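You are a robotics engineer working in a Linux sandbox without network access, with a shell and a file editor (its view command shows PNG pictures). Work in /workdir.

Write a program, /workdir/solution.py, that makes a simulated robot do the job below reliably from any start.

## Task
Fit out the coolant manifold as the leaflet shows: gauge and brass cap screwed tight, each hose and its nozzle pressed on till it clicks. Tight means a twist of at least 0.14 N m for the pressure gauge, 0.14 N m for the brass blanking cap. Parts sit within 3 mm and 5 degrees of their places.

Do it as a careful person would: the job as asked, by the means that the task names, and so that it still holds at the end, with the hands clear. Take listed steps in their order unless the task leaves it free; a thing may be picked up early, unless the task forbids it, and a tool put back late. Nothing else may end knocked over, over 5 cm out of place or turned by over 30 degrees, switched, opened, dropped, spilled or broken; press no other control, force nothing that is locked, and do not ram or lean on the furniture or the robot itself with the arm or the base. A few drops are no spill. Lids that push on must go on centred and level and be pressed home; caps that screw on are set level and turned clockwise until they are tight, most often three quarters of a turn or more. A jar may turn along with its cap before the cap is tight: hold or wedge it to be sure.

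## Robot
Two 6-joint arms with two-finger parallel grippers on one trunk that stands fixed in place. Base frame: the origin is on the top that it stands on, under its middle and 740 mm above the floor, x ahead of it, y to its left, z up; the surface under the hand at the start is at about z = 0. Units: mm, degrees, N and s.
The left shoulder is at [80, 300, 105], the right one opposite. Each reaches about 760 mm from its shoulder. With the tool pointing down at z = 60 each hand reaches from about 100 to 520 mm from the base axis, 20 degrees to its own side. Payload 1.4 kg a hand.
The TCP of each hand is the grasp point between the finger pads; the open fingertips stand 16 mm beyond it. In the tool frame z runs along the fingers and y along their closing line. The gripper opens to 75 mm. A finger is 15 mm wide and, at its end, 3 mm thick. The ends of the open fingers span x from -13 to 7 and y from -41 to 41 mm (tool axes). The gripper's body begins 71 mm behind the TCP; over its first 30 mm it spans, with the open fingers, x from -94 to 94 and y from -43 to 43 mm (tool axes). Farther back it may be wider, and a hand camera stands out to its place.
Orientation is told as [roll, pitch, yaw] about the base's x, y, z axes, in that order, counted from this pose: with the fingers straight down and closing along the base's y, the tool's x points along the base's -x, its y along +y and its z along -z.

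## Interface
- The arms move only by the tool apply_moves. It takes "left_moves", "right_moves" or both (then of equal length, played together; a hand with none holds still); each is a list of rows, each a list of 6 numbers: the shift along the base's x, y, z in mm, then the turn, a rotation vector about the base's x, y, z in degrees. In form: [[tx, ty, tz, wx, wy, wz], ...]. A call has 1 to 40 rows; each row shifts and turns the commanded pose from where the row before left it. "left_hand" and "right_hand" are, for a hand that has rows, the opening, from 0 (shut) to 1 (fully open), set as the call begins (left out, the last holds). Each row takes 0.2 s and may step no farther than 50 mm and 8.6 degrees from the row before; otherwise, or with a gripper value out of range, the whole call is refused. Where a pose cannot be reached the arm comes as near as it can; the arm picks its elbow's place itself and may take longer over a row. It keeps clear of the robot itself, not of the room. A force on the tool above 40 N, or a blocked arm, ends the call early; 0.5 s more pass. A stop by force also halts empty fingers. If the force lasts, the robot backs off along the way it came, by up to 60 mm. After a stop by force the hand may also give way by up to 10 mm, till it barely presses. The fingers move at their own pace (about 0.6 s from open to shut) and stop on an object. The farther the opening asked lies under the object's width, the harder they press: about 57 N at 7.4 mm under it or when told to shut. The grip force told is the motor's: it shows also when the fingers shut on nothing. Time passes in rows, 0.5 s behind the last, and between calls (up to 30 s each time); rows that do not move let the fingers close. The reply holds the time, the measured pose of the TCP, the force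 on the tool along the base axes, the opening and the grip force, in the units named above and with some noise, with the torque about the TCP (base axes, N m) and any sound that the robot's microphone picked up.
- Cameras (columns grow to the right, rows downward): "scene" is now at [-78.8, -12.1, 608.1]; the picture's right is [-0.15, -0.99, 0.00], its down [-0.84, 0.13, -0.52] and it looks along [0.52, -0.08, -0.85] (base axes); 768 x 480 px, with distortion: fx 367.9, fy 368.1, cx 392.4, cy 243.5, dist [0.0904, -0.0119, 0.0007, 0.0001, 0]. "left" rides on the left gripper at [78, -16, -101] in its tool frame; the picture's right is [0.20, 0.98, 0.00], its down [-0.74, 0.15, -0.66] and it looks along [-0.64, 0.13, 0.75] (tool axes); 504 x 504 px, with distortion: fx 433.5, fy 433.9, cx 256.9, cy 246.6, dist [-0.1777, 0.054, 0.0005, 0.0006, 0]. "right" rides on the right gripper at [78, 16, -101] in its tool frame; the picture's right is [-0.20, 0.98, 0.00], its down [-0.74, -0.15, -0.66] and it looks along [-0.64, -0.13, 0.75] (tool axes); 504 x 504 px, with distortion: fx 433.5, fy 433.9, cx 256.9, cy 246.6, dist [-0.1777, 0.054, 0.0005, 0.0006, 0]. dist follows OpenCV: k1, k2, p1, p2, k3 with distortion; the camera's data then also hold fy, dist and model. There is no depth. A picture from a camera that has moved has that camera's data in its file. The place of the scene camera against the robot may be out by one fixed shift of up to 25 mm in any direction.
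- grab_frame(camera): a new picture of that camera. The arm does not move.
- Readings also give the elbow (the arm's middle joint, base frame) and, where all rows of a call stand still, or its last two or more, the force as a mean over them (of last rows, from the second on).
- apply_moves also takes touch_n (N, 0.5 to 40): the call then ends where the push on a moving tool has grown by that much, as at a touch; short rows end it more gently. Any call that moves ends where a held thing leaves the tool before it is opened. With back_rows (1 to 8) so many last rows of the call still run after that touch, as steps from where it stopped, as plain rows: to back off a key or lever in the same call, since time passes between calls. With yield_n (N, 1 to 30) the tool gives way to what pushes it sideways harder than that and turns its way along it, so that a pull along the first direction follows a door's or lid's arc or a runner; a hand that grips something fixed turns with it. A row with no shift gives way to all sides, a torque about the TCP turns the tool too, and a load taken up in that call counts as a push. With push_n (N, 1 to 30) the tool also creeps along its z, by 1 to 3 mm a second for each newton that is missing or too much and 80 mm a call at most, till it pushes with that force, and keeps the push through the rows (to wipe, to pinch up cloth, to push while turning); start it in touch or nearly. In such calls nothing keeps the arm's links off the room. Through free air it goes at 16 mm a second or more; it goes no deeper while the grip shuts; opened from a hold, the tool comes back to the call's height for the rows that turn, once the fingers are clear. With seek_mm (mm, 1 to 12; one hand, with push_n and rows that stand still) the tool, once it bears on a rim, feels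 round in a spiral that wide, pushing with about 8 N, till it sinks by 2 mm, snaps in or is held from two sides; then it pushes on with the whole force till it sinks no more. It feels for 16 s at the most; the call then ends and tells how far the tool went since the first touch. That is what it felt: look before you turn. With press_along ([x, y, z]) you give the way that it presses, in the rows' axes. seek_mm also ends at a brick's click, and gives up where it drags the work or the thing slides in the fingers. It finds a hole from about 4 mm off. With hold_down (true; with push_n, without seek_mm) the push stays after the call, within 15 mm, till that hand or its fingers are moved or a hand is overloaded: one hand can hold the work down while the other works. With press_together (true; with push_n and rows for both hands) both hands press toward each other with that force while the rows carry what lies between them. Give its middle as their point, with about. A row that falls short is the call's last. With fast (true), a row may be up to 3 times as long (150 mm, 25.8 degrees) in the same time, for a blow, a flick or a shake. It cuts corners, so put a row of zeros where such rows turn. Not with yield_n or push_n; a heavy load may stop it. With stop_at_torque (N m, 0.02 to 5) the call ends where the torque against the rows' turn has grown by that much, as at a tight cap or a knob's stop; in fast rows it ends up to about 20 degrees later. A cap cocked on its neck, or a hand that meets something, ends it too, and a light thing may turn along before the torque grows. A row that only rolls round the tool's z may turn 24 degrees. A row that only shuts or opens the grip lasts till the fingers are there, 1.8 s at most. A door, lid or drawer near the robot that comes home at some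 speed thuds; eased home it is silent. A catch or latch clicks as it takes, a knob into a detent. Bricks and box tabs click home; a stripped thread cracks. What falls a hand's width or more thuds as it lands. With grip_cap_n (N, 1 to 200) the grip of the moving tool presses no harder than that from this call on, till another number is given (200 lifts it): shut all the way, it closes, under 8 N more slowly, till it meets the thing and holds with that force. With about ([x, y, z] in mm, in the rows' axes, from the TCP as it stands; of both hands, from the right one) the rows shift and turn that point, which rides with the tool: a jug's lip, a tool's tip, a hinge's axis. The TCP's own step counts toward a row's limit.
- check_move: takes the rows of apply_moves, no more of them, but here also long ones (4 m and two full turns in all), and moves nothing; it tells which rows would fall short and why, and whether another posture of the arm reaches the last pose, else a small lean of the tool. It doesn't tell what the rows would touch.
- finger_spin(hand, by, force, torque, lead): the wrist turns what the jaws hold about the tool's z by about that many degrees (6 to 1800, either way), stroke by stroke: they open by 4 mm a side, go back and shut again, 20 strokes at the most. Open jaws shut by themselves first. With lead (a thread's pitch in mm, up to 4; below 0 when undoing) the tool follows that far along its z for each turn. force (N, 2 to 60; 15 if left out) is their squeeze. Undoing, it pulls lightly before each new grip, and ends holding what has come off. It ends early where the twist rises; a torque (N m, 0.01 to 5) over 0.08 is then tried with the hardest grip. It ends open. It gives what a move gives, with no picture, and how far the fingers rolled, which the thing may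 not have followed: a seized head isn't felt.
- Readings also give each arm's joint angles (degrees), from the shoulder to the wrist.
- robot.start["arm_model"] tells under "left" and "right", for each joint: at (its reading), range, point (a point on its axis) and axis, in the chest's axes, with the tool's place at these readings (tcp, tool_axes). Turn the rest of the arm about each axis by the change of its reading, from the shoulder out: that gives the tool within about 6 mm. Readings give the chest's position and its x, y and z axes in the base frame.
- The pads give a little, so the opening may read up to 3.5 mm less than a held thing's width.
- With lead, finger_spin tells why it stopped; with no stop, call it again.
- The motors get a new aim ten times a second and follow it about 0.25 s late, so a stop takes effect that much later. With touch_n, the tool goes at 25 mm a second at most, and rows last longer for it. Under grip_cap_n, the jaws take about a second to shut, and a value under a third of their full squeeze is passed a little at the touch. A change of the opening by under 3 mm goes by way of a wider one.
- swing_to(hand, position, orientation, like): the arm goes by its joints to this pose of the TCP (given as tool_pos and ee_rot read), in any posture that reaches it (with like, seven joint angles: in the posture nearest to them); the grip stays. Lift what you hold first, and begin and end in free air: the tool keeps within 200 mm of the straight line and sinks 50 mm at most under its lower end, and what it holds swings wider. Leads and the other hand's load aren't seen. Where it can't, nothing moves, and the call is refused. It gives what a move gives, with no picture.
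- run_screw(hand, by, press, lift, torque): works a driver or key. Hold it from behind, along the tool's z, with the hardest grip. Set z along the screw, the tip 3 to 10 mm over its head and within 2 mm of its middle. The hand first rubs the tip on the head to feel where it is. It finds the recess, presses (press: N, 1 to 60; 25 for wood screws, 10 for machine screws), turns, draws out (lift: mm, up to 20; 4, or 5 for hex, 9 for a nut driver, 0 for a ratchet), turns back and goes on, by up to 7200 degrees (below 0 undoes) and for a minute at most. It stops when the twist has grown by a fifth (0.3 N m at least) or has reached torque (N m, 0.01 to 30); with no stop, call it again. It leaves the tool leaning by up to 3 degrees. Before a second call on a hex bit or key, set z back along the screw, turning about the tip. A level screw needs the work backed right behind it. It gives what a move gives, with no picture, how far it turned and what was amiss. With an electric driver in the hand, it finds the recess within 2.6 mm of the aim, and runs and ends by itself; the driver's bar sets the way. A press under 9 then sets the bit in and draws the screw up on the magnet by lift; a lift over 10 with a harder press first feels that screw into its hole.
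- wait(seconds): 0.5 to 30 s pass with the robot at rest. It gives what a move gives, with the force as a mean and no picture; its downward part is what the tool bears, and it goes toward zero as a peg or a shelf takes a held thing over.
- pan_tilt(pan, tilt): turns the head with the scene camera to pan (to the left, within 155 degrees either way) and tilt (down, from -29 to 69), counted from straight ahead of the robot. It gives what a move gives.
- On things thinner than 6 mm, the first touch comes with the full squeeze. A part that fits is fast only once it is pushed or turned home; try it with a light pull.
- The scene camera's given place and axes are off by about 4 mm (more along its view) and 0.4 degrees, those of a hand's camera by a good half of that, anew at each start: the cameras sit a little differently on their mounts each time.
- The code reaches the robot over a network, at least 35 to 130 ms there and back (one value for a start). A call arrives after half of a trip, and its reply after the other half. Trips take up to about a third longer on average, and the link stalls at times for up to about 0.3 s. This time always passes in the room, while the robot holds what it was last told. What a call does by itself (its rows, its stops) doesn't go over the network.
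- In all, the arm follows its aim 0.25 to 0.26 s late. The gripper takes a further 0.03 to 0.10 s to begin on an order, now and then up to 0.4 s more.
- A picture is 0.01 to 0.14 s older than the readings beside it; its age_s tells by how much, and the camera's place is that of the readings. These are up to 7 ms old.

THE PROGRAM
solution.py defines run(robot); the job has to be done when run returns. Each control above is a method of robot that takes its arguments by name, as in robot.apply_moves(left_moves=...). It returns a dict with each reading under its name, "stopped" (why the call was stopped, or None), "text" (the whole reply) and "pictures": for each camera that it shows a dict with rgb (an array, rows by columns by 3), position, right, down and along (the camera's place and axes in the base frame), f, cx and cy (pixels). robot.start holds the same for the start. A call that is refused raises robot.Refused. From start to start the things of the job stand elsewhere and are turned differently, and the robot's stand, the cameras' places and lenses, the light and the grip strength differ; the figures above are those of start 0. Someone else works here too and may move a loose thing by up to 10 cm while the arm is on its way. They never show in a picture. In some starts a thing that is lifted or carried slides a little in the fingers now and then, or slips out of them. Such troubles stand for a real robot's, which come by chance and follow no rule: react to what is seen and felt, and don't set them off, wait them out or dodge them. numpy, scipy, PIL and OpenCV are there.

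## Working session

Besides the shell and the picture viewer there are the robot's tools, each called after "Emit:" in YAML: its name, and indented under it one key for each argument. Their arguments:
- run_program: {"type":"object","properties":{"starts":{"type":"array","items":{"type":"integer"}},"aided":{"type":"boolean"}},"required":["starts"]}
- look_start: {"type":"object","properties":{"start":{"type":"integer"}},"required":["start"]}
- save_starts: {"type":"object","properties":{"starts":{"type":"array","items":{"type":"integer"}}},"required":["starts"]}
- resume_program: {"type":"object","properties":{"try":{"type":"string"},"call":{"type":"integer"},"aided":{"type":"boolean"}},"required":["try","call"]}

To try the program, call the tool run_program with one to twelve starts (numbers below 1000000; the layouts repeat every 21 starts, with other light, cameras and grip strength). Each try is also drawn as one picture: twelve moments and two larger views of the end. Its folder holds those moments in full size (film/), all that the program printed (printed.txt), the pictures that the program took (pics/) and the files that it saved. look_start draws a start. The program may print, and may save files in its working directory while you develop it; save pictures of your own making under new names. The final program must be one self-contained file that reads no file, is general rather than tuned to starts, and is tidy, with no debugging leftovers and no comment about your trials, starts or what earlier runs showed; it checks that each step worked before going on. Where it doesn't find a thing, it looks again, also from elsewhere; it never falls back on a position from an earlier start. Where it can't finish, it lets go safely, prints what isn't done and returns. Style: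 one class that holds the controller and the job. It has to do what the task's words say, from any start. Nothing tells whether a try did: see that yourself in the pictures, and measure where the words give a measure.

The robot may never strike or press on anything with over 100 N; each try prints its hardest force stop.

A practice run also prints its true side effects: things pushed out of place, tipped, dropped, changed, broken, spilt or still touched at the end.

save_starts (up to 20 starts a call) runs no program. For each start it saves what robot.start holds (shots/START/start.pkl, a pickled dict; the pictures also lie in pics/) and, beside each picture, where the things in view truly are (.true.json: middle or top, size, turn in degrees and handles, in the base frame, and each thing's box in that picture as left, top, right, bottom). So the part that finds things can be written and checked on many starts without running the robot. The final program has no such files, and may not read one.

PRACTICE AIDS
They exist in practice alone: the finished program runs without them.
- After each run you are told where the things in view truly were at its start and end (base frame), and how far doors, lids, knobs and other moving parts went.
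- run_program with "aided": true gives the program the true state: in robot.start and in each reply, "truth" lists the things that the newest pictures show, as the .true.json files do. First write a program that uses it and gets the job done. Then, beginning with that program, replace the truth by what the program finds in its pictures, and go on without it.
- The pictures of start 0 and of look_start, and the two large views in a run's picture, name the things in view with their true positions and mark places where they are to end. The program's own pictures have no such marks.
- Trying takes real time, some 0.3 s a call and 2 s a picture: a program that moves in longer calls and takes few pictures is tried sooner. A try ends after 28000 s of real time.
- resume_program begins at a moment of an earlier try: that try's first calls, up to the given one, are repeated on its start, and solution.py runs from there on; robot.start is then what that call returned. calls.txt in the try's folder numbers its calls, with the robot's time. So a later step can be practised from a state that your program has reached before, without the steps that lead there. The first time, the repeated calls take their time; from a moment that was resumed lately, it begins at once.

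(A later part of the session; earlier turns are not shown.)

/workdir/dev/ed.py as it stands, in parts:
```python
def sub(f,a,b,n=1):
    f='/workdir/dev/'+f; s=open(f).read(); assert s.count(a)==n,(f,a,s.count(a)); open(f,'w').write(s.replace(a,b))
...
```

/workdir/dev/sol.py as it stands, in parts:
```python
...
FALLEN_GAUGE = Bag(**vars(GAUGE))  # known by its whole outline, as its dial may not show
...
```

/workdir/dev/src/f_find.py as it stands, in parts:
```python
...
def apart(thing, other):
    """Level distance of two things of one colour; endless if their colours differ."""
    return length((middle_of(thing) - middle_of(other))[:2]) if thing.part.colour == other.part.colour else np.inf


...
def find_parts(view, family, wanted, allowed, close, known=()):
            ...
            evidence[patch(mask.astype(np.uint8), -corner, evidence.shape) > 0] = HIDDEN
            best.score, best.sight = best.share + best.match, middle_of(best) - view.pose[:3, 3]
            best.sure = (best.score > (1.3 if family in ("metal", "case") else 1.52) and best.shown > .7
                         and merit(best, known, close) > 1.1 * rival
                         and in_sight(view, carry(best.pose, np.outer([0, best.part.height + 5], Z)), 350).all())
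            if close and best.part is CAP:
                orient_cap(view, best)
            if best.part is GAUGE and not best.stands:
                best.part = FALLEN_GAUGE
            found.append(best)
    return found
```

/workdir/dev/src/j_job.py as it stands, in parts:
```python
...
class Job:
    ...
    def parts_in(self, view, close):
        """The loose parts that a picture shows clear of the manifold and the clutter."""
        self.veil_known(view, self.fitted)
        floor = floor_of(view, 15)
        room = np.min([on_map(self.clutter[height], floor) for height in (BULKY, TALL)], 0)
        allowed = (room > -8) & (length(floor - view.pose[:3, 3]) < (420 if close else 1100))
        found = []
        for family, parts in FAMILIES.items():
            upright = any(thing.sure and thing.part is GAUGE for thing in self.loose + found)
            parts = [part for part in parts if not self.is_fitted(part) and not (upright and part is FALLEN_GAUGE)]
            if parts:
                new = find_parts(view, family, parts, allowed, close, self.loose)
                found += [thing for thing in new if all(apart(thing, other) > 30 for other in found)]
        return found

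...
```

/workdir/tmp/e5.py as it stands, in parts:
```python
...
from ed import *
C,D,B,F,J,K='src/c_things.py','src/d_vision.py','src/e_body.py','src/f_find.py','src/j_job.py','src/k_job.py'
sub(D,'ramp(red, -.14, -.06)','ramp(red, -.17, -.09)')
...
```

```bash
cd /workdir; head -c 29000 dev/src/k_job.py
```

```text
    # ------------------------------------------------------------ keeping track of the loose parts

    def known(self, part):
        return next((thing for thing in self.loose if thing.sure and thing.part.name == part.name), None)

    def forget(self, *things):
        self.loose = [thing for thing in self.loose if not any(thing is gone for gone in things)]

    def note(self, found):
        """Takes in what a picture showed. A colour whose parts are all known leaves no room for guesses."""
        for new in sorted(found, key=lambda thing: -thing.score):
            rival = self.known(new.part)
            if new.sure and rival and apart(new, rival) > 25:
                min(new, rival, key=lambda thing: thing.score).sure = False
            near = [old for old in self.loose
                    if apart(new, old) < (15 if old.sure and new.sure and old is not rival else 25)]
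            if all(new.sure and (old is rival or not old.sure or old.score < new.score) for old in near):
                new.looks = max([new.looks] + [old.looks for old in near], key=len)
                self.forget(*near)
                self.loose.append(new)
        for parts in FAMILIES.values():
            if all(self.known(part) or self.is_fitted(part) for part in parts):
                self.forget(*(old for old in self.loose if not old.sure and old.part.colour == parts[0].colour))

    def survey(self, heading=0, pan=0):
        """Looks over the bench from the head. A part that is not where it was is no longer sure."""
        self.park(self.other(self.main))
        self.park(self.main, heading)
        self.turn_head(self.head + [pan, 0])
        view = self.scene_view()
        self.map_bench(view)
        found = self.parts_in(view, False)
        view.depth[manifold_mask(view, MANIFOLD_BLOCKS)] = 0
        for thing in self.loose:
            thing.looks = thing.looks * (not thing.sure)
            if thing.sure and in_sight(view, middle_of(thing) + 15 * circle(4)).all():
                thing.sure = any(apart(thing, new) < 30 for new in found)
        self.note(found)

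    def look_at(self, point, earlier=(), towards=None):
        """Takes a close look at a point, past the things round it, and from a new side or the one asked for."""
        for arm, back in product((self.main, self.other(self.main)), (0, 70)):
            joints, sight = self.viewpoints(arm, point, 180 + back, 260 + back)
            if len(joints):
                break
        else:
            raise Setback("no hand can look there")
        self.park(self.other(arm))
        if not arm.sights:
            self.learn_arm(arm)
            return self.look_at(point, earlier, towards)
        side = unit(sight * [1, 1, 0])
        cost = 6 * abs(unit(sight)[:, 2] + .72) + length(joints - self.joints(arm)) / 150
        cost += sum(3 * ramp(angle_between(side, before), 70, 0) for before in earlier)
        cost += 0 if towards is None else angle_between(side, towards) / 5
        blockers = [middle_of(thing) for thing in self.loose + self.fitted] + [[0, y, 0] for y in range(-120, 121, 40)]
        for offset in (np.array(blockers) - point) * [1, 1, 0]:
            cost += 2 * ramp(length(np.cross(side, offset)), 35, 15) * (20 < length(offset) < 85)
        order = np.argsort(cost)
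        side = side[order[self.travel(arm, joints[order])]]
        view = self.hand_view(arm)
        self.map_bench(view, True)
        view.side, view.found = side, self.parts_in(view, True)
        for new in view.found:
            new.sure = new.sure or any(agree(new, old) for old in self.loose)
        return view

    def inspect(self, thing):
        """Looks at a thing closely; it is forgotten if nothing like it shows there."""
        earlier, thing.looks = thing.looks, thing.looks + [Z]
        view = self.look_at(middle_of(thing), earlier)
        alike = [new for new in view.found if apart(new, thing) < 45]
        if alike or in_sight(view, middle_of(thing)[None]).all():
            self.forget(thing)
        for new in alike:
            new.looks = earlier + [view.side]
        self.note(view.found)

    def hiding_places(self):
        """Where a part may be that the head does not see: by the arm's foot, behind the manifold, anywhere."""
        by_foot = sorted(self.main.stand[:3, 3] * [1, 1, 0] + 110 * circle(5), key=length)
        rest = [(x, y, 0) for x in (-80, 160, -200) for y in (-100, 100, -240, 240)]
        return np.array([*by_foot[:3], *((50, y, 0) for y in (-140, 0, 140)), *by_foot[3:], *rest]) + 15 * Z

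    def search_seat(self, part):
        """A part that slipped from the fingers may have stayed on its seat, where it is not yet fast."""
        if not part.base or self.is_fitted(part.base):
            views = [self.look_at(part.seat + 15 * Z, towards=turn(angle * Z) @ X) for angle in (30, -30)]
            share, pose = self.presence(seated(part), views)
            if share > .6:
                self.loose.append(standing(part, part.seat))
                self.loose[-1].pose, self.loose[-1].stands, self.loose[-1].looks = shifted(pose, 4 * Z), False, [Z]

    def search_at(self, place):
        self.note(self.look_at(place).found)

    def locate(self, part):
        """Finds a part, and has a fresh close look at it and at whatever is only guessed at nearby."""
        self.survey()
        places = [(self.search_at, place) for place in self.hiding_places()]
        searches = [(self.survey, 50), (self.survey, -50), *places[:6], (self.search_seat, part),
                    (self.survey, 0, 45), (self.survey, 0, -45), *places[6:]]
        reach = WORKPLACE - 30
        for _ in range(60):
            thing = self.known(part)
            if thing:
                ends = np.array([middle_of(thing), part.seat])[:, :2]
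                doubts = [other for other in self.loose if not other.looks and (
                    other is thing or not other.sure and length(ends - middle_of(other)[:2]).min() < 110)]
                if not doubts:
                    return thing
            else:
                doubts = [guess for guess in self.loose if not guess.sure and guess.part.colour == part.colour
                          and len(guess.looks) < 3 and length(middle_of(guess)) < reach]
            with suppress(Setback):
                if doubts:
                    self.inspect(min(doubts, key=lambda it: (len(it.looks), it.part is not part, -it.match)))
                elif searches:
                    search, *arguments = searches.pop(0)
                    reach += 10
                    search(*arguments)
                else:
                    break
        raise Setback("it is not to be found")

    # ------------------------------------------------------------ choosing how to take and to put

    def strain(self, arm, poses, opening):
        """What each series of tool poses costs in closeness to things and to the joints' ends."""
        joints = joints_for(arm, poses)
        room = joint_room(arm, joints).min(-1)
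        cost = np.full(room.shape, np.inf)
        usable = (room > 3) & (abs(np.diff(joints, axis=-2)) < 60).all((-1, -2))
        if usable.any():
            gaps = self.gaps(arm, joints[usable], hand_balls(arm, opening) * [1, 1, 1, 1.15]).min(-2)
            clash = np.maximum(.5 - gaps[:, 1:], 0).sum(-1)
            cost[usable] = (12 * ramp(gaps[:, 0], 5, -5) ** 2 + 3 * ramp(gaps[:, 1], 5, 0) ** 2
                            + 12 * (ramp(gaps[:, 2:], 16, 0) ** 3).sum(-1) + 3 * ramp(room[usable], 20, 0) ** 2
                            + BARRED * (clash > 0) + 4 * clash)
            sight = moved(poses[usable][:, 3], ball_chain(arm.mount[:3, 3], PINCH, 6, 12)[2:9])
            blind = [part_gap(sight, thing) for thing in self.loose + self.fitted] + [block_gap(sight, *MANIFOLD_BLOCKS[0])]
            cost[usable] += 4 * ramp(np.array(blind), 6, -4).sum(0)
        return cost

    def takings(self, arm, thing, leans, heights):
        """Grips on a part and their costs: the best of each side and lean, narrowed down in a few rounds."""
        part = thing.part
        low, high = np.array([[-200, leans[0], heights[0], -4], [200, leans[1], heights[1], 4]])
        tried = self.random.uniform(low, high, (6000, 4))
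        for spread in (1, .5, 0):
            heading, lean, height, short = tried.T
            short = np.maximum(short, 0)
            grips = frame(tool_rotation(heading, lean), np.outer(height, Z)) @ frame(position=-PINCH - np.outer(short, Z))
            tools = thing.pose @ grips
            likely = np.flatnonzero((tools[:, 2, 2] < -.45) & (abs(tools[:, 2, 1]) < .5)
                                    & (joint_room(arm, joints_for(arm, tools)) > 3))[:400]
            cost = (((lean - 28 * (not part.threaded)) / 22) ** 2).clip(max=6) + .3 * short + 40 * tools[:, 2, 1] ** 2
            cost = cost[likely] + self.strain(arm, way_in(part, thing.pose, grips[likely], lifted), opening_for(part))
            order = np.argsort(cost)
            kinds = np.round(tried[likely[order], :2] / [25, 12])
            order = order[np.sort(np.unique(kinds, axis=0, return_index=True)[1])[:40]]
            if not spread or not len(order):
                break
            tried = np.tile(tried[likely[order]], (20, 1))
            tried[len(order):] += self.random.normal(0, spread, tried[len(order):].shape) * [8, 5, 3, 2]
            tried = tried.clip(low, high)
        order = order[cost[order] < BARRED]
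        return grips[likely[order]], cost[order]

    def seatings(self, arm, part, grips):
        """The part's poses on its seat, and what each of them costs with each grip."""
        poses = frame(turn(np.outer(TURNS, Z)), part.seat)
        return poses, self.strain(arm, way_in(part, poses, grips[:, None], raised), opening_for(part))

    def restings(self, arm, part, grip, spot):
        """Poses in which the part may be let go on a spot of the bench, and their costs: least if it will stand."""
        tilts = np.arange(-180, 180, 6)
        rotations = turn(np.outer(tilts, unit(grip[:3, 1] * [1, 1, 0])))
        rest = part.falls_to[abs(tilts)]
        tipping = np.where(rest > 0, 45, np.sum(part.falls_to == 0))
        cost = 14 * ((abs(tilts) - rest) / tipping) ** 2 + (15 + rest / 6) * (rest > 0)
        usable = ((rotations @ grip[:3, 2])[:, 2] < -.5) & (part.falls_to[(abs(tilts) * 1.15).clip(max=180).astype(int)] == rest)
        chosen = best_first(np.arange(len(tilts)), cost + BARRED * ~usable)[:6]
        rotations = turn(np.outer(TURNS[::2], Z)) @ rotations[chosen, None]
        axes = rotations[..., 2]
        poses = frame(rotations, spot - axes * [1, 1, 0] * part.height / 2 + part.foot[abs(tilts[chosen]), None, None] * Z)
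        crosswise = length(np.cross(axes, unit(spot - self.main.stand[:3, 3]))) * (rest[chosen, None] > 0)
        cost = cost[chosen, None] + 5 * crosswise + self.strain(arm, way_in(part, poses, grip, raised), opening_for(part))
        return poses.reshape(-1, 4, 4), cost.ravel()

    def stroke(self, arm, part, grip):
        """The longest clear clockwise turn of the hand over the part's nipple, as its first and last angle."""
        free = self.seatings(arm, part, grip[None])[1][0] < 9
        runs = np.array([np.cumprod(np.roll(free, -i)).sum() for i in range(len(free))])
        last = TURNS[runs.argmax()]
        return last + (runs.max() - 1) * (TURNS[1] - TURNS[0]), last

    @contextmanager
    def at_turn_of(self, thing):
        """Has the bench and the manifold as they will be when it is this part's turn."""
        loose, fitted = self.loose, self.fitted
        earlier = list(takewhile(lambda part: part.name != thing.part.name, PARTS))
        self.fitted = fitted + [seated(part) for part in earlier if not self.is_fitted(part)]
        self.loose = [thing] + [other for other in loose if not other.sure
                                or other.part.name != thing.part.name and not self.is_fitted(other.part)]
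        try:
            yield
        finally:
            self.loose, self.fitted = loose, fitted

    def direct(self, thing):
        """The grips with which the main arm can take a part straight to its seat, and the least cost."""
        part = thing.part
        if part.threaded and thing.pose[2, 2] < .99:
            return [], BARRED
        with self.at_turn_of(thing):
            grips, cost = self.takings(self.main, thing, (0, 0) if part.threaded else (-85, 85), part.hold)
            if len(grips) and part.threaded:
                cost += BARRED * (np.subtract(*self.stroke(self.main, part, grips[0])) < 40)
            elif len(grips):
                cost += self.seatings(self.main, part, grips)[1].min(1)
        return best_first(grips, cost), cost.min(initial=BARRED)

    def free_spots(self, place):
        """A few bare spots of the bench where the main arm works well, not far from a place."""
        spots = self.random.uniform([-300, -350, 0], [200, 350, 0], (2000, 3))
        reach = length((spots - self.main.stand[:3, 3])[:, :2])
        room = np.min([on_map(self.clutter[LOW], spots), on_map(self.clutter[BULKY], spots) - 60,
                       on_map(self.clutter[TALL], spots) - 90, length(np.maximum(abs(spots) - [60, 145, 0], 0)),
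                       *(length((spots - middle_of(other))[:, :2]) - 25 for other in self.loose)], 0)
        cost = 300 * ramp(room, 70, 30) + 3 * np.maximum(abs(reach - 270) - 80, 0) + length(spots - place) / 3
        cost += 1e4 * (room < 25)
        for _ in range(4):
            spot = spots[cost.argmin()]
            cost += 1e4 * (length(spots - spot) < 60)
            yield spot

    def removal(self, thing, limit):
        """A way to put a part on a handier spot that costs less than the limit; or None."""
        part, best = thing.part, None
        spots = [(spot, self.direct(standing(part, spot))[1]) for spot in self.free_spots(middle_of(thing))]
        holds = [part.hold] + [(part.height - 9, part.height - 4)] * (part.colour == "orange")
        for arm in (self.main, self.other(self.main)):
            for heights in holds:
                grips, cost = self.takings(arm, thing, (-180, 180) if thing.pose[2, 2] < .9 else (-60, 66), heights)
                for spot, onward in spots if len(grips) else ():
                    total = cost[:16] + [self.restings(arm, part, grip, spot)[1].min(initial=BARRED) for grip in grips[:16]]
                    if total.min() + onward < limit:
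                        limit = total.min() + onward - 3
                        best = Bag(arm=arm, thing=thing, grips=best_first(grips[:16], total), spot=spot)
            limit -= 15 * bool(best)
        return best

    def hindrances(self, thing):
        """The loose parts round a part and its seat; first those without which it could be taken."""
        loose, ends, ranks = self.loose, np.array([middle_of(thing), thing.part.seat]), []
        for other in loose:
            distance = length(ends - middle_of(other)).min()
            if other.sure and other is not thing and distance < 130:
                self.loose = [it for it in loose if it is not other]
                ranks.append((self.direct(thing)[1] >= BARRED and not self.removal(thing, BARRED), distance, other))
                self.loose = loose
        return [rank[2] for rank in sorted(ranks, key=lambda rank: rank[:2])]

    # ------------------------------------------------------------ handling

    def sight_again(self, arm, thing, near):
        """Looks at the part ahead of the fingers, and gives its pose as the arm's readings have it.

        Where the picture is not plain, it can only nudge what the earlier look has told.
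        """
        view = self.hand_view(arm)
        self.veil_known(view, self.fitted + self.loose, thing)
        family = next(name for name, parts in FAMILIES.items() if any(part is thing.part for part in parts))
        evidence, again = evidence_for(view, family), Bag(**vars(thing))
        fit_resting(view, again, (14, 9, 6, 4, 3, 2))
        grade(view, evidence, again, 1)
        if again.share + again.match < 1.3 and not near:
            allowed = length(floor_of(view, middle_of(thing)[2]) - middle_of(thing)) < 45
            found = find_parts(view, family, [thing.part], allowed, True)
            again = max([again] + found, key=lambda it: it.share + it.match)
        if again.share + again.match < 1.25 or again.shown < .65:
            again.pose = fit_part(view, thing.part, thing.pose, (.6, .6, .2, .3, .3, .3), (6, 4, 3, 2)).pose
            grade(view, evidence, again, 1)
            if again.shown > .15 and again.fill < 0:
                raise Setback("it is not where it was")
        axis = again.pose[:3, 2]
        if axis @ thing.pose[:3, 2] < .85:
            raise Setback("it lies otherwise than it seemed")
        thing.pose = frame(swing(thing.pose[:3, 2], axis) @ thing.pose[:3, :3], again.pose[:3, 3])
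        return inverse(view.drift) @ thing.pose

    def grasp(self, arm, thing, grips):
        """Closes the fingers on a part with the first of these grips that can be reached."""
        part = thing.part
        self.park(self.other(arm))
        self.act(arm, STILL[:1], opening_for(part))
        grip = grips[self.travel(arm, joints_for(arm, way_in(part, thing.pose, grips, lifted)))]
        for near, back in enumerate((16, 0)):
            pose = thing.pose if self.is_fitted(part) else self.sight_again(arm, thing, near)
            goal = pose @ grip @ frame(position=-back * Z)
            if self.glide(arm, goal, 8, touch_n=9) and length((self.tool(arm) - goal)[:3, 3]) > 5:
                raise Setback("the fingers met something")
            self.settle(arm, goal, 1)
        self.act(arm, STILL[:1], 0)
        narrowest = 2 * np.interp(carry(grip, [PINCH])[0, 2] + 5, *part.profile.T[::-1])
        if not max(narrowest - 5, SHUT) < self.opening(arm) < 2 * part.radius + 2.5:
            raise Setback("the fingers did not close on it")
        arm.held = Bag(part=part, pose=inverse(grip), spread=(1.5, .7, 1.5, .5, .6 if thing.stands else 4, .5))

    def pick(self, arm, thing, grips):
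        self.grasp(arm, thing, grips)
        self.forget(thing)
        goal = lifted(self.tool(arm))
        self.glide(arm, shifted(self.tool(arm), 15 * Z), 8)
        self.glide(arm, goal, 8, 2)
        self.check_hold(arm, self.hand_view(arm))

    def check_hold(self, arm, view):
        """Sees how the part sits between the fingers, in which it may have slid or turned."""
        held, part = arm.held, arm.held.part
        if self.opening(arm) < SHUT:
            arm.held = None
            raise Setback("it slipped out of the fingers")
        own = Bag(**{**vars(view), "pose": true_mount(arm, arm.calibration), "depth": view.depth.copy()})
        alike = [moved(inverse(view.tool) @ other.pose, part_balls(other.part) + [0, 0, 0, 2])
                 for other in self.loose + self.fitted if other.sure and other.part.colour == part.colour]
        veil(own, np.vstack([hand_balls(arm, self.opening(arm)), *alike]))
        own.depth[(own.depth < FAR) | manifold_mask(view, SPIGOT_BLOCKS * (part.colour == "orange"))] = 0
        steady = fit_part(own, part, held.pose, held.spread, (7, 4, 3, 2, 2))
        pinch = frame(position=PINCH)
        slips = nudged(pinch, SLIPS) @ inverse(pinch) @ held.pose
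        slid = max((fit_part(own, part, pose, (4, 1, 4, 1, 6, 1), (10, 6, 4, 3, 2, 2)) for pose in slips),
                   key=lambda fit: fit.good)
        held.pose, held.spread = (slid if slid.good > 1.2 * steady.good + 5 else steady).pose, np.full(6, .1)

    def bring(self, arm, poses):
        """Carries the held part over the first of these poses that can be reached, and gives that pose."""
        tools = poses @ inverse(arm.held.pose)
        return poses[self.travel(arm, joints_for(arm, np.stack([raised(tools), tools], 1)))]

    def line_up(self, arm, gap):
        """Brings the held part upright to this gap above what it goes on, by eye."""
        part = arm.held.part
        for attempt in range(4):
            view = self.hand_view(arm)
            self.check_hold(arm, view)
            seat = part.seat
            if part.base:
                base = next(thing for thing in self.fitted if thing.part is part.base)
                self.veil_known(view, self.fitted, base)
                fit = fit_part(view, base.part, base.pose, (2, 2, 1, .7, .7, .7))
                if fit.share > .6:
                    seat = carry(fit.pose, [part.seat - base.part.seat])[0]
            now = view.tool @ arm.held.pose
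            wanted = aligned(now, Z, seat + (OVERLAP + gap) * Z)
            if length(step_between(now, wanted) * [1, 1, .4, .5, .5, .5]) < 1.3:
                break
            goal = inverse(view.drift) @ wanted @ inverse(arm.held.pose)
            self.glide(arm, goal, 8)
            self.settle(arm, goal)
        return seat - (view.drift @ self.tool(arm) - self.tool(arm))[:3, 3]

    def foot(self, arm):
        return (self.tool(arm) @ arm.held.pose)[:3, 3]

    def ease(self, arm, axis=Z):
        """Takes the strain off the held part and puts its axis right, for the arm bends as it presses."""
        for _ in range(7):
            now, force = self.tool(arm) @ arm.held.pose, self.force(arm)
            if length(force) < 3 and angle_between(now[:3, 2], axis) < .8:
                break
            goal = aligned(now, axis, now[:3, 3] + .8 * force * (length(force) > 2)) @ inverse(arm.held.pose)
            self.glide(arm, goal, 8, 2)

    def let_go(self, arm, axis=Z):
        """Opens, and draws the fingers back the way they point."""
        part, grip = arm.held.part, inverse(arm.held.pose)
        self.ease(arm, axis)
        self.act(arm, STILL[:1], opening_for(part))
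        arm.held = None
        self.glide(arm, self.tool(arm) @ frame(position=-standoff(part, grip) * Z), 8, 2)

    def set_down(self, arm, spot):
        part = arm.held.part
        pose = self.bring(arm, best_first(*self.restings(arm, part, inverse(arm.held.pose), spot)))
        self.check_hold(arm, self.hand_view(arm))
        goal = aligned(self.tool(arm) @ arm.held.pose, pose[:3, 2], pose[:3, 3] + 7 * Z) @ inverse(arm.held.pose)
        if not self.glide(arm, goal, 8, touch_n=8):
            self.settle(arm, goal, 1.5)
        self.act(arm, STILL[:10], push_n=3, press_along=DOWN)
        thing = standing(part, self.foot(arm) * [1, 1, 0])
        if part.falls_to[int(angle_between(pose[:3, 2], Z))]:
            thing.pose, thing.stands = pose, False
        self.loose.append(thing)
        self.let_go(arm, pose[:3, 2])

    def press_on(self, arm):
        part = arm.held.part
        poses, cost = self.seatings(arm, part, inverse(arm.held.pose)[None])
        self.bring(arm, best_first(poses, cost[0]))
        for attempt in range(4):
            seat = self.line_up(arm, 3)
            self.act(arm, STILL[:15], push_n=15 + 2 * attempt, press_along=DOWN, **({"seek_mm": 4} if attempt > 1 else {}))
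            if "snap" in self.reading["text"]:
                return
            self.ease(arm)
            self.glide(arm, shifted(self.tool(arm), 12 * Z), 8, 2)
        raise Setback("it does not click")

    def twist(self, arm, goal, angle, **options):
        """Turns the tool clockwise about the upright through the held part's seat, and sinks with the thread."""
        part = arm.held.part
        angles = np.linspace(0, angle, 2 + int(abs(angle) / 15))[1:]
        about = frame(position=part.seat)
        poses = about @ frame(turn(np.outer(-angles, Z)), np.outer(-angles * PITCH / 360, Z)) @ inverse(about) @ goal
        joints = joints_for(arm, np.concatenate([goal[None], poses]))
        return self.act(arm, self.rows_along(arm, joints[1:] - joints[0] + self.joints(arm)), **options)

    def screw_on(self, arm):
        part = arm.held.part
        first, last = self.stroke(arm, part, inverse(arm.held.pose))
        first = min(first, last + 170)
        self.bring(arm, frame(turn(np.outer(np.arange(first, last + 20, -10), Z)), part.seat))
        for attempt in range(4):
            seat = self.line_up(arm, 2)
            self.act(arm, STILL[:12], push_n=5, press_along=DOWN, **({"seek_mm": 4} if attempt > 1 else {}))
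            if self.foot(arm)[2] < seat[2] + 6.2:
                break
            self.ease(arm)
            self.glide(arm, shifted(self.tool(arm), 10 * Z), 8, 2)
        else:
            raise Setback("it does not go on its nipple")
        grip, turned, slow = inverse(arm.held.pose), 0, 0

        def angle():
            """The part's turn on its seat, as the grip gives it, near the stroke."""
            now = (self.tool(arm) @ arm.held.pose)[:2, 0]
            return (np.degrees(np.arctan2(now[1], now[0])) - last + 90) % 360 + last - 90

        while turned < 1600:
            before = angle()
            if before < last + 4:
                self.ease(arm)
                self.act(arm, STILL[:1], opening_for(part))
                self.twist(arm, self.tool(arm), before - first)
                height = max(4.5 - turned * PITCH / 360, 0)
                self.settle(arm, frame(turn(first * Z), seat + height * Z) @ grip, 1)
                self.act(arm, STILL[:1], 0)
                continue
            if slow:
                self.twist(arm, self.tool(arm), 3)
                self.act(arm, STILL[:2])
                torque = self.reading[arm.side + "_moment"][2]
                if torque > TIGHT:
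                    return
                slow = 6 if torque > .1 else slow - 1
            else:
                push = dict(push_n=4, press_along=DOWN) if turned < 60 else {}
                slow = 6 * bool(self.twist(arm, self.tool(arm), before - last, stop_at_torque=.14, **push))
            turned += max(before - angle(), 1)
        raise Setback("it does not get tight")

    # ------------------------------------------------------------ checking the work

    def fills(self, view, thing, poses):
        """For each pose of a part on the manifold: the pixels with its colour, and all its pixels in sight."""
        self.veil_known(view, self.fitted + self.loose, thing)
        view.depth[view.depth > length(middle_of(thing) - view.pose[:3, 3])] = FAR
        shown = (view.depth == FAR).astype(np.float32)
        images = shown * view.maps[thing.part.colour], shown
        masks = [silhouette(view, thing.part, pose, 1) for pose in poses]
        return np.array([[(patch(image, corner, mask.shape) * mask).sum() for mask, corner in masks] for image in images])

    def presence(self, thing, views):
        """How fully a part's seat shows its colour, and the pose that explains that best.

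        The first is nan where the pictures do not tell, as with brass on brass.
        """
        poses = frame(turn(LEANS if thing.part.base else LEANS[:1]), thing.part.seat)
        coloured, shown = sum(self.fills(view, thing, poses) for view in views)
        best = np.argmax(2 * coloured - shown)
        return coloured[best] / shown[best] if shown[best] > 200 and thing.part is not CAP else np.nan, poses[best]

    def axis_of(self, thing, views):
        """A nozzle's axis. Each picture tells only how it leans across the line of sight."""
        normals = list(.15 * thing.pose[:3, :2].T)
        for view in views:
            self.fills(view, thing, [])
            fit = fit_part(view, thing.part, thing.pose, (2, 2, 2, 5, 5, 5))
            if fit.share > .6 and fit.good > 30:
                normals.append(unit(np.cross(thing.part.seat - view.pose[:3, 3], fit.pose[:3, 2])))
        normals = np.array(normals)
        return unit(np.r_[np.linalg.lstsq(normals[:, :2], -normals[:, 2], rcond=None)[0], 1])

    def review(self):
        """Looks at the work from three sides; notes which parts have come off and how the nozzles lean."""
        self.act(self.main, STILL[:1], 75)
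        views = [self.look_at(115 * Z, towards=turn(angle * Z) @ X) for angle in (45, 0, -45)]
        for thing in list(self.fitted):
            share, thing.pose = self.presence(thing, views)
            if share < .35:
                self.fitted = [other for other in self.fitted if thing.part.name not in
                               (other.part.name, other.part.base and other.part.base.name)]
            elif thing.part.base:
                thing.pose = frame(swing(Z, self.axis_of(thing, views)), thing.part.seat)
        return True

    def leaning(self):
        return [thing for thing in self.fitted if angle_between(thing.pose[:3, 2], Z) > 3]

    def straighten(self, thing):
        """Stands a nozzle upright on its ball, and presses it home again."""
        self.grasp(self.main, thing, self.takings(self.main, thing, (0, 66), thing.part.hold)[0])
        self.ease(self.main)
        self.act(self.main, STILL[:10], push_n=12, press_along=DOWN)
        self.let_go(self.main)
        thing.pose = seated(thing.part).pose

    # ------------------------
```

```bash
cd /workdir; tail -c +29001 dev/src/k_job.py; cat dev/dbg.py
```

```text
------------------------------------ the whole job

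    def fetch(self, part):
        """Finds a part and the grips that take it to its seat; first moves it, or what is in the way, if need be."""
        for tries_left in range(4, -1, -1):
            thing = self.locate(part)
            grips, cost = self.direct(thing)
            move = self.removal(thing, cost - 8) if cost > 15 and tries_left else None
            if not move and len(grips):
                return thing, grips
            for other in () if move else self.hindrances(thing):
                move = move or self.removal(other, BARRED)
            if not move:
                break
            if not move.arm.sights:
                self.learn_arm(move.arm)
                continue
            self.pick(move.arm, move.thing, move.grips)
            self.set_down(move.arm, move.spot)
        raise Setback("no hand can get at it")

    def fit(self, part):
        """Takes a part from the bench to its seat, and sees that it stays there."""
        arm, thing = self.main, seated(part)
        self.pick(arm, *self.fetch(part))
        (self.screw_on if part.threaded else self.press_on)(arm)
        self.fitted.append(thing)
        self.let_go(arm)
        if self.presence(thing, [self.hand_view(arm)])[0] < .25:
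            self.fitted.pop()
            raise Setback("it did not stay on")

    def recover(self):
        """After a setback: nothing stays in the fingers, and they come clear."""
        for arm in self.arms:
            for spot in self.free_spots(self.tool(arm)[:3, 3]):
                with suppress(*self.troubles):
                    if arm.held and self.opening(arm) > SHUT and not self.is_fitted(arm.held.part):
                        self.set_down(arm, spot)
            held, arm.held = arm.held, None
            with suppress(*self.troubles):
                if self.tool(arm)[2, 3] < 200:
                    self.act(arm, STILL[:1], opening_for(held.part) if held else max(self.opening(arm), 30))
                    self.glide(arm, self.tool(arm) @ frame(position=-40 * Z), 8, 2)

    def attempt(self, step, *arguments):
        """Does a step; if it fails, says why and makes the hands ready to go on."""
        try:
            return step(*arguments)
        except self.troubles as trouble:
            print(f"Setback in {step.__name__}: {trouble}")
            self.recover()

    def assemble(self, tries):
        """Fits what is missing, in the leaflet's order. Hoses hem the arm in, so later parts are first put handy."""
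        for index, part in enumerate(PARTS):
            if part is LONG_HOSE and not self.is_fitted(part):
                for later in PARTS[index + 1:]:
                    if not self.is_fitted(later):
                        self.attempt(self.fetch, later) or self.attempt(self.fetch, later)
            for _ in range(tries):
                if not self.is_fitted(part) and (not part.base or self.is_fitted(part.base)):
                    self.attempt(self.fit, part)

    def work(self):
        if self.attempt(self.begin):
            for tries in (6, 3, 1, 0, 0):
                self.assemble(tries)
                for thing in self.leaning():
                    self.attempt(self.straighten, thing)
                if self.attempt(self.review) and len(self.fitted) == len(PARTS) and not self.leaning():
                    break
            for arm in self.arms:
                self.attempt(self.park, arm)
        faults = [part.name + " not fitted" for part in PARTS if not self.is_fitted(part)]
        faults += [thing.part.name + " not upright" for thing in self.leaning()]
        print("Not done: " + ", ".join(faults) if faults else "The manifold is fitted out.")


def run(robot):
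    Job(robot).work()
import pickle,sys,time,os,traceback,zlib
import sol
from sol import *
np.set_printoptions(precision=1,suppress=True,linewidth=220)
class Spy:
    def __init__(s,robot):
        s.r=robot; s.start=robot.start; s.Refused=robot.Refused; s.n=0; s.truth={}; s.job=None; s.f=open('log.txt','w'); s.note(robot.start); s.t0=time.time()
    def note(s,r):
        for t in r.get('truth',[]): s.truth[t['name']]=t
    def log(s,*a): print(*a,file=s.f,flush=True)
    def __getattr__(s,name):
        def call(**k):
            r=getattr(s.r,name)(**k); s.n+=1; s.note(r)
            if name=='grab_frame': s.picture=r['pictures'][k['camera']]; s.seen=r.get('truth',[])
            elif name=='check_move':
                if 'short' in r['text']: s.log(s.n,'check',r['text'][:200].replace('\n',' '))
            elif name=='apply_moves':
                a=s.job.arms['right_moves' in k]; side=a.side; s.job.reading=r; T=s.job.tool(a)
                extra=[l for l in r['text'].split('\n') if not l.startswith(('left_','right_','chest','time_s','head')) and 'joints allow' not in l and l]
                opts={x:(np.round(y,2).tolist()) for x,y in k.items() if 'moves' not in x}
                s.log(' ',s.n,side[0],len(k[side+'_moves']),opts or '','t',r['time_s'],'p',T[:3,3],*(('up',np.degrees((T@a.held.pose)[:2,2])) if a.held else ()),'F',s.job.force(a),'M',r[side+'_moment'],'o',r[side+'_opening'],r[side+'_gripper_force'],[e[:70] for e in extra] or '')
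            return r
        return call
FIT_PART=sol.fit_part; GRADE=sol.grade
def brief(t):
    m=middle_of(t); return f"{t.part.name[:4].upper() if t.sure else t.part.name[:4]}{'' if t.stands and t.pose[2,2]>0 else '~%d'%angle_between(t.pose[:3,2],Z)}{'^' if t.stands and m[2]-t.part.height/2>7 else ''}({m[0]:.0f},{m[1]:.0f}|{t.score:.1f})"
def gr(g): return 'lean %.0f h %.0f'%(angle_between(g[:3,2],-Z)*np.sign(-g[2,0]),carry(g,[PINCH])[0,2])
class DebugJob(Job):
    def __init__(s,robot):
        s.spy=Spy(robot); s.spy.job=s; super().__init__(s.spy); s.views=[]; s.log=s.spy.log; s.mode=None; sol.fit_part=s.spy_fit; sol.grade=s.spy_grade; s.grades=[]
    def spy_grade(s,view,ev,t,scale):
        r=GRADE(view,ev,t,scale)
        if s.mode=='again' and scale==1: s.grades.append('share %.2f match %.2f shown %.2f fill %.2f |'%(t.share,t.match,t.shown,t.fill))
        return r
    def keep(s,v,kind,**k):
        p=dict(s.spy.picture); p['rgb']=cv2.imencode('.png',p['rgb'])[1]
        s.views.append(dict(p=p,pose=v.pose,robot=v.robot,kind=kind,n=s.spy.n,truth=s.spy.seen,alltruth=dict(s.spy.truth),toworld=s.toworld(s.main),view=v.__dict__.setdefault('notes',[]),**k))
    def toworld(s,arm): return shifted(arm.stand,arm.calibration[FOOT])@inverse(arm.root)
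    def scene_view(s):
        v=super().scene_view()
        if v: s.keep(v,'scene'); s.log(s.spy.n,'scene',len(s.views)-1)
        return v
    def hand_view(s,arm):
        c=arm.calibration.copy(); v=super().hand_view(arm)
        q=s.joints(arm); pred=true_tool(arm,q,c)@true_mount(arm,c)
        s.log(s.spy.n,'view',len(s.views),arm.side,'placed' if v.placed else '-',step_between(pred,v.pose) if v.placed else '')
        s.keep(v,arm.side,tool=v.tool,opening=s.opening(arm),q=q,placed=v.placed,tag=getattr(s,'tag',None)); return v
    def note(s,found):
        super().note(found); s.log('   found',' '.join(brief(t) for t in found)); s.log('   loose',' '.join(brief(t) for t in s.loose))
    def locate(s,part):
        s.log('==== LOCATE',part.name); s.state(f'st{s.spy.n}.pkl'); return super().locate(part)
    def direct(s,thing):
        t0=time.time(); r=super().direct(thing)
        s.log('DIRECT' if any(thing is t for t in s.loose) else '   spot',brief(thing),len(r[0]),'cost %.1f'%r[1],gr(r[0][0]) if len(r[0]) else '','%.1fs'%(time.time()-t0)); return r
    def removal(s,thing,limit):
        t0=time.time(); r=super().removal(thing,limit)
        s.log('REMOVAL',brief(thing),*((r.arm.side,len(r.grips),gr(r.grips[0]),'to',r.spot) if r else ('none',)),'%.1fs'%(time.time()-t0)); return r
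    def grasp(s,arm,thing,grips):
        super().grasp(arm,thing,grips); s.log('   grasped',gr(inverse(arm.held.pose)))
    def set_down(s,arm,spot):
        p=arm.held.part; super().set_down(arm,spot); s.log('SET DOWN',brief(s.loose[-1]))
    def stroke(s,*a):
        r=super().stroke(*a); s.main.held and s.log('   stroke',r); return r
    def check_hold(s,arm,view):
        before=arm.held.pose; s.mode='hand'; s.fits=[]
        try: super().check_hold(arm,view)
        finally: s.mode=None
        f,own=next(x for x in s.fits if x[0].pose is arm.held.pose); eye=carry(inverse(f.pose),[own.pose[:3,3]])[0]; b=max(s.fits[1:],key=lambda x:x[0].good)[0]
        view.notes.append((project(own,carry(f.pose,part_edges(arm.held.part,eye)[0][3][:,:3])),f.matches[:,3:5]))
        s.log('   hold' if f is s.fits[0][0] else '   SLID',s.fits[0][0].good,'%.2f'%s.fits[0][0].share,b.good,step_between(before,b.pose)[[0,2,4]],step_between(before,arm.held.pose)[[0,2,4]],'foot',(view.tool@arm.held.pose)[:3,3],s.truly(arm.held.part))
    def truly(s,part):
        t=s.spy.truth.get(NAMES[part.name]); return ('true',t['centre'],t['tilt'],t['yaw']) if t else ''
    def sight_again(s,arm,thing,near):
        before=thing.pose; s.mode='again'
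        s.grades=[]
        try: r=super().sight_again(arm,thing,near)
        finally: s.mode=None; s.log('   grades',*[s.grades[i] for i in sorted({0,len(s.grades)-1})])
        s.log('   again',step_between(before,thing.pose),thing.pose[:3,3]); return r
    def line_up(s,*a):
        s.mode='base'; r=super().line_up(*a); s.mode=None; return r
    def presence(s,thing,views):
        r=super().presence(thing,views); s.log('PRESENT' if not r[0]<.5 else 'GONE',thing.part.name,len(views),'%.2f'%r[0],np.degrees(r[1][:2,2]),s.truly(thing.part)); return r
    def axis_of(s,thing,views):
        s.mode='axis'; s.fits=[]; r=super().axis_of(thing,views); s.mode=None
        for f,v in s.fits:
            s.log('   axisfit',f.good,'%.2f'%f.share,f.pose[:3,3]-thing.part.seat,np.degrees(f.pose[:2,2]))
            v.notes.append((project(v,carry(f.pose,part_edges(thing.part,carry(inverse(f.pose),[v.pose[:3,3]])[0])[0][3][:,:3])),f.matches[:,3:5]))
        s.log('AXIS',thing.part.name,np.degrees(r[:2]),s.truly(thing.part)); return r
    def screw_on(s,arm):
        s.turned=0; super().screw_on(arm); s.log('TIGHT turned',round(s.turned),'foot',s.foot(arm),s.reading[arm.side+'_moment'])
    def twist(s,arm,goal,angle,**k):
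        a=s.tool(arm); r=super().twist(arm,goal,angle,**k)
        if angle>0: s.turned+=(-step_between(a,s.tool(arm))[5]+90)%360-90
        return r
    def recover(s):
        e=sys.exc_info()[1]; s.log('SETBACK',repr(e) if isinstance(e,Setback) else traceback.format_exc()); s.state(f'st{s.spy.n}.pkl'); super().recover()
    def spy_fit(s,view,part,pose,*a,**k):
        f=FIT_PART(view,part,pose,*a,**k)
        if s.mode in('hand','axis'): s.fits.append((f,view))
        elif s.mode or s.main.held:
            eye=carry(inverse(f.pose),[view.pose[:3,3]])[0]
            view.notes.append((project(view,carry(f.pose,part_edges(part,eye)[0][3][:,:3])),f.matches[:,3:5]))
            if s.mode!='again': s.log('   fit',s.mode,part.name[:5],f.good,'%.2f'%f.share,step_between(pose,f.pose))
        return f
    def save(s):
        pickle.dump(s.views,open('views.pkl','wb')); s.log('real time',round(time.time()-s.spy.t0),'cpu',round(time.process_time()),'MB',__import__('resource').getrusage(0).ru_maxrss//1024)
    def state(s,name):
        d={k:v for k,v in s.__dict__.items() if k not in('spy','robot','views','log','reading','troubles','fits','begin')}
        pickle.dump(d,open(name,'wb')); s.log('STATE',name,'call',s.spy.n)
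    def restore(s,name):
        s.__dict__.update(pickle.load(open(name,'rb')))
        s.__dict__.pop('begin',None); isinstance(s.__dict__.get('leaning'),list) and s.__dict__.pop('leaning')
        if FOREIGN not in s.clutter: s.clutter.update(bulk_maps(s.covered,s.unseen))
        for t in s.loose: t.__dict__.setdefault('sight',-Z)
        for t in s.loose+s.fitted+[a.held for a in s.arms if a.held]: t.part=FALLEN_GAUGE if t.part.name==GAUGE.name and t.pose[2,2]<.9 and any(t is x for x in s.loose) else next(p for p in PARTS if p.name==t.part.name)
def load(run):
    import glob
    V=pickle.load(open((glob.glob(f'/workdir/runs/{run}/views.pkl')+glob.glob(f'/workdir/runs/{run}*/views.pkl'))[0],'rb'))
    return V
def view_of(d):
    p=dict(d['p']); p['rgb']=cv2.imdecode(p['rgb'],1); v=make_view(p,d['pose']); v.robot=d['robot']; return v
def image(v,flip=False):
    im=(np.clip(v.rgb/220,0,1)**.8*255).astype(np.uint8)[...,::-1].copy(); return im[::-1,::-1].copy() if flip else im
NAMES={p.name:n for p,n in zip(PARTS,["pressure gauge","brass blanking cap","long coolant hose","medium coolant hose","short coolant hose","needle nozzle","shower nozzle","wide nozzle"])}

DATA=[f'020_start{i}' for i in range(1,11)]+[f'021_start{i}' for i in range(11,21) if i!=14]
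def crop(v,point,half,size,flip=False):
    c=project(v,np.array([point],float))[0]; h=half*v.lens[0,0]/length(v.pose[:3,3]-point); k=size/2/h*(-1 if flip else 1)
    A=np.array([[k,0,size/2-k*c[0]],[0,k,size/2-k*c[1]]]); return cv2.warpAffine(image(v),A,(size,size),flags=cv2.INTER_CUBIC),A

def debug_run(robot,state=None,then=None):
    j=DebugJob(robot)
    try:
        if state: j.restore(state); j.begin=lambda:True
        (then or DebugJob.work)(j)
    except Exception: j.log(traceback.format_exc()); print(traceback.format_exc()[-600:])
    j.save()

def offline(run,state):
    """A job as it stood at a state of a run, both arms parked, on a kinematic stand-in."""
    from fake import Fake
    k=int(run.split('start')[1])%21; j=DebugJob(Fake(k)); j.log=j.spy.log=lambda *a:print(*a)
    for a in j.arms:
        T=a.root@forward(a,PARKED)[0]; j.spy.r.r[a.side+'_tool_pos']=T[:3,3]; j.spy.r.r[a.side+'_ee_rot']=Rotation.from_matrix(T[:3,:3]@TOOL_DOWN).as_euler('xyz',degrees=True)
    j.reading=j.spy.r.r; j.restore(f'/workdir/runs/{run}/{state}.pkl'); j.state=lambda n:None; return j
```

```bash
cd /workdir/dev; python3 - <<'E'
from ed import *
sub('src/f_find.py',"                best.part = FALLEN_GAUGE\n","                best.part, best.sure = FALLEN_GAUGE, False\n")
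sub('src/j_job.py',"found += [thing for thing in new if all(apart(thing, other) > 30 for other in found)]","found += [thing for thing in new if all(apart(thing, old) > 30 for old in found if old.stands)]")
E
sh build.sh; cd /workdir; cp dev/wrapper.py solution.py; python3 -c "import sys; sys.path.insert(0,'dev'); import dbg"; nproc
```

```text
2
```

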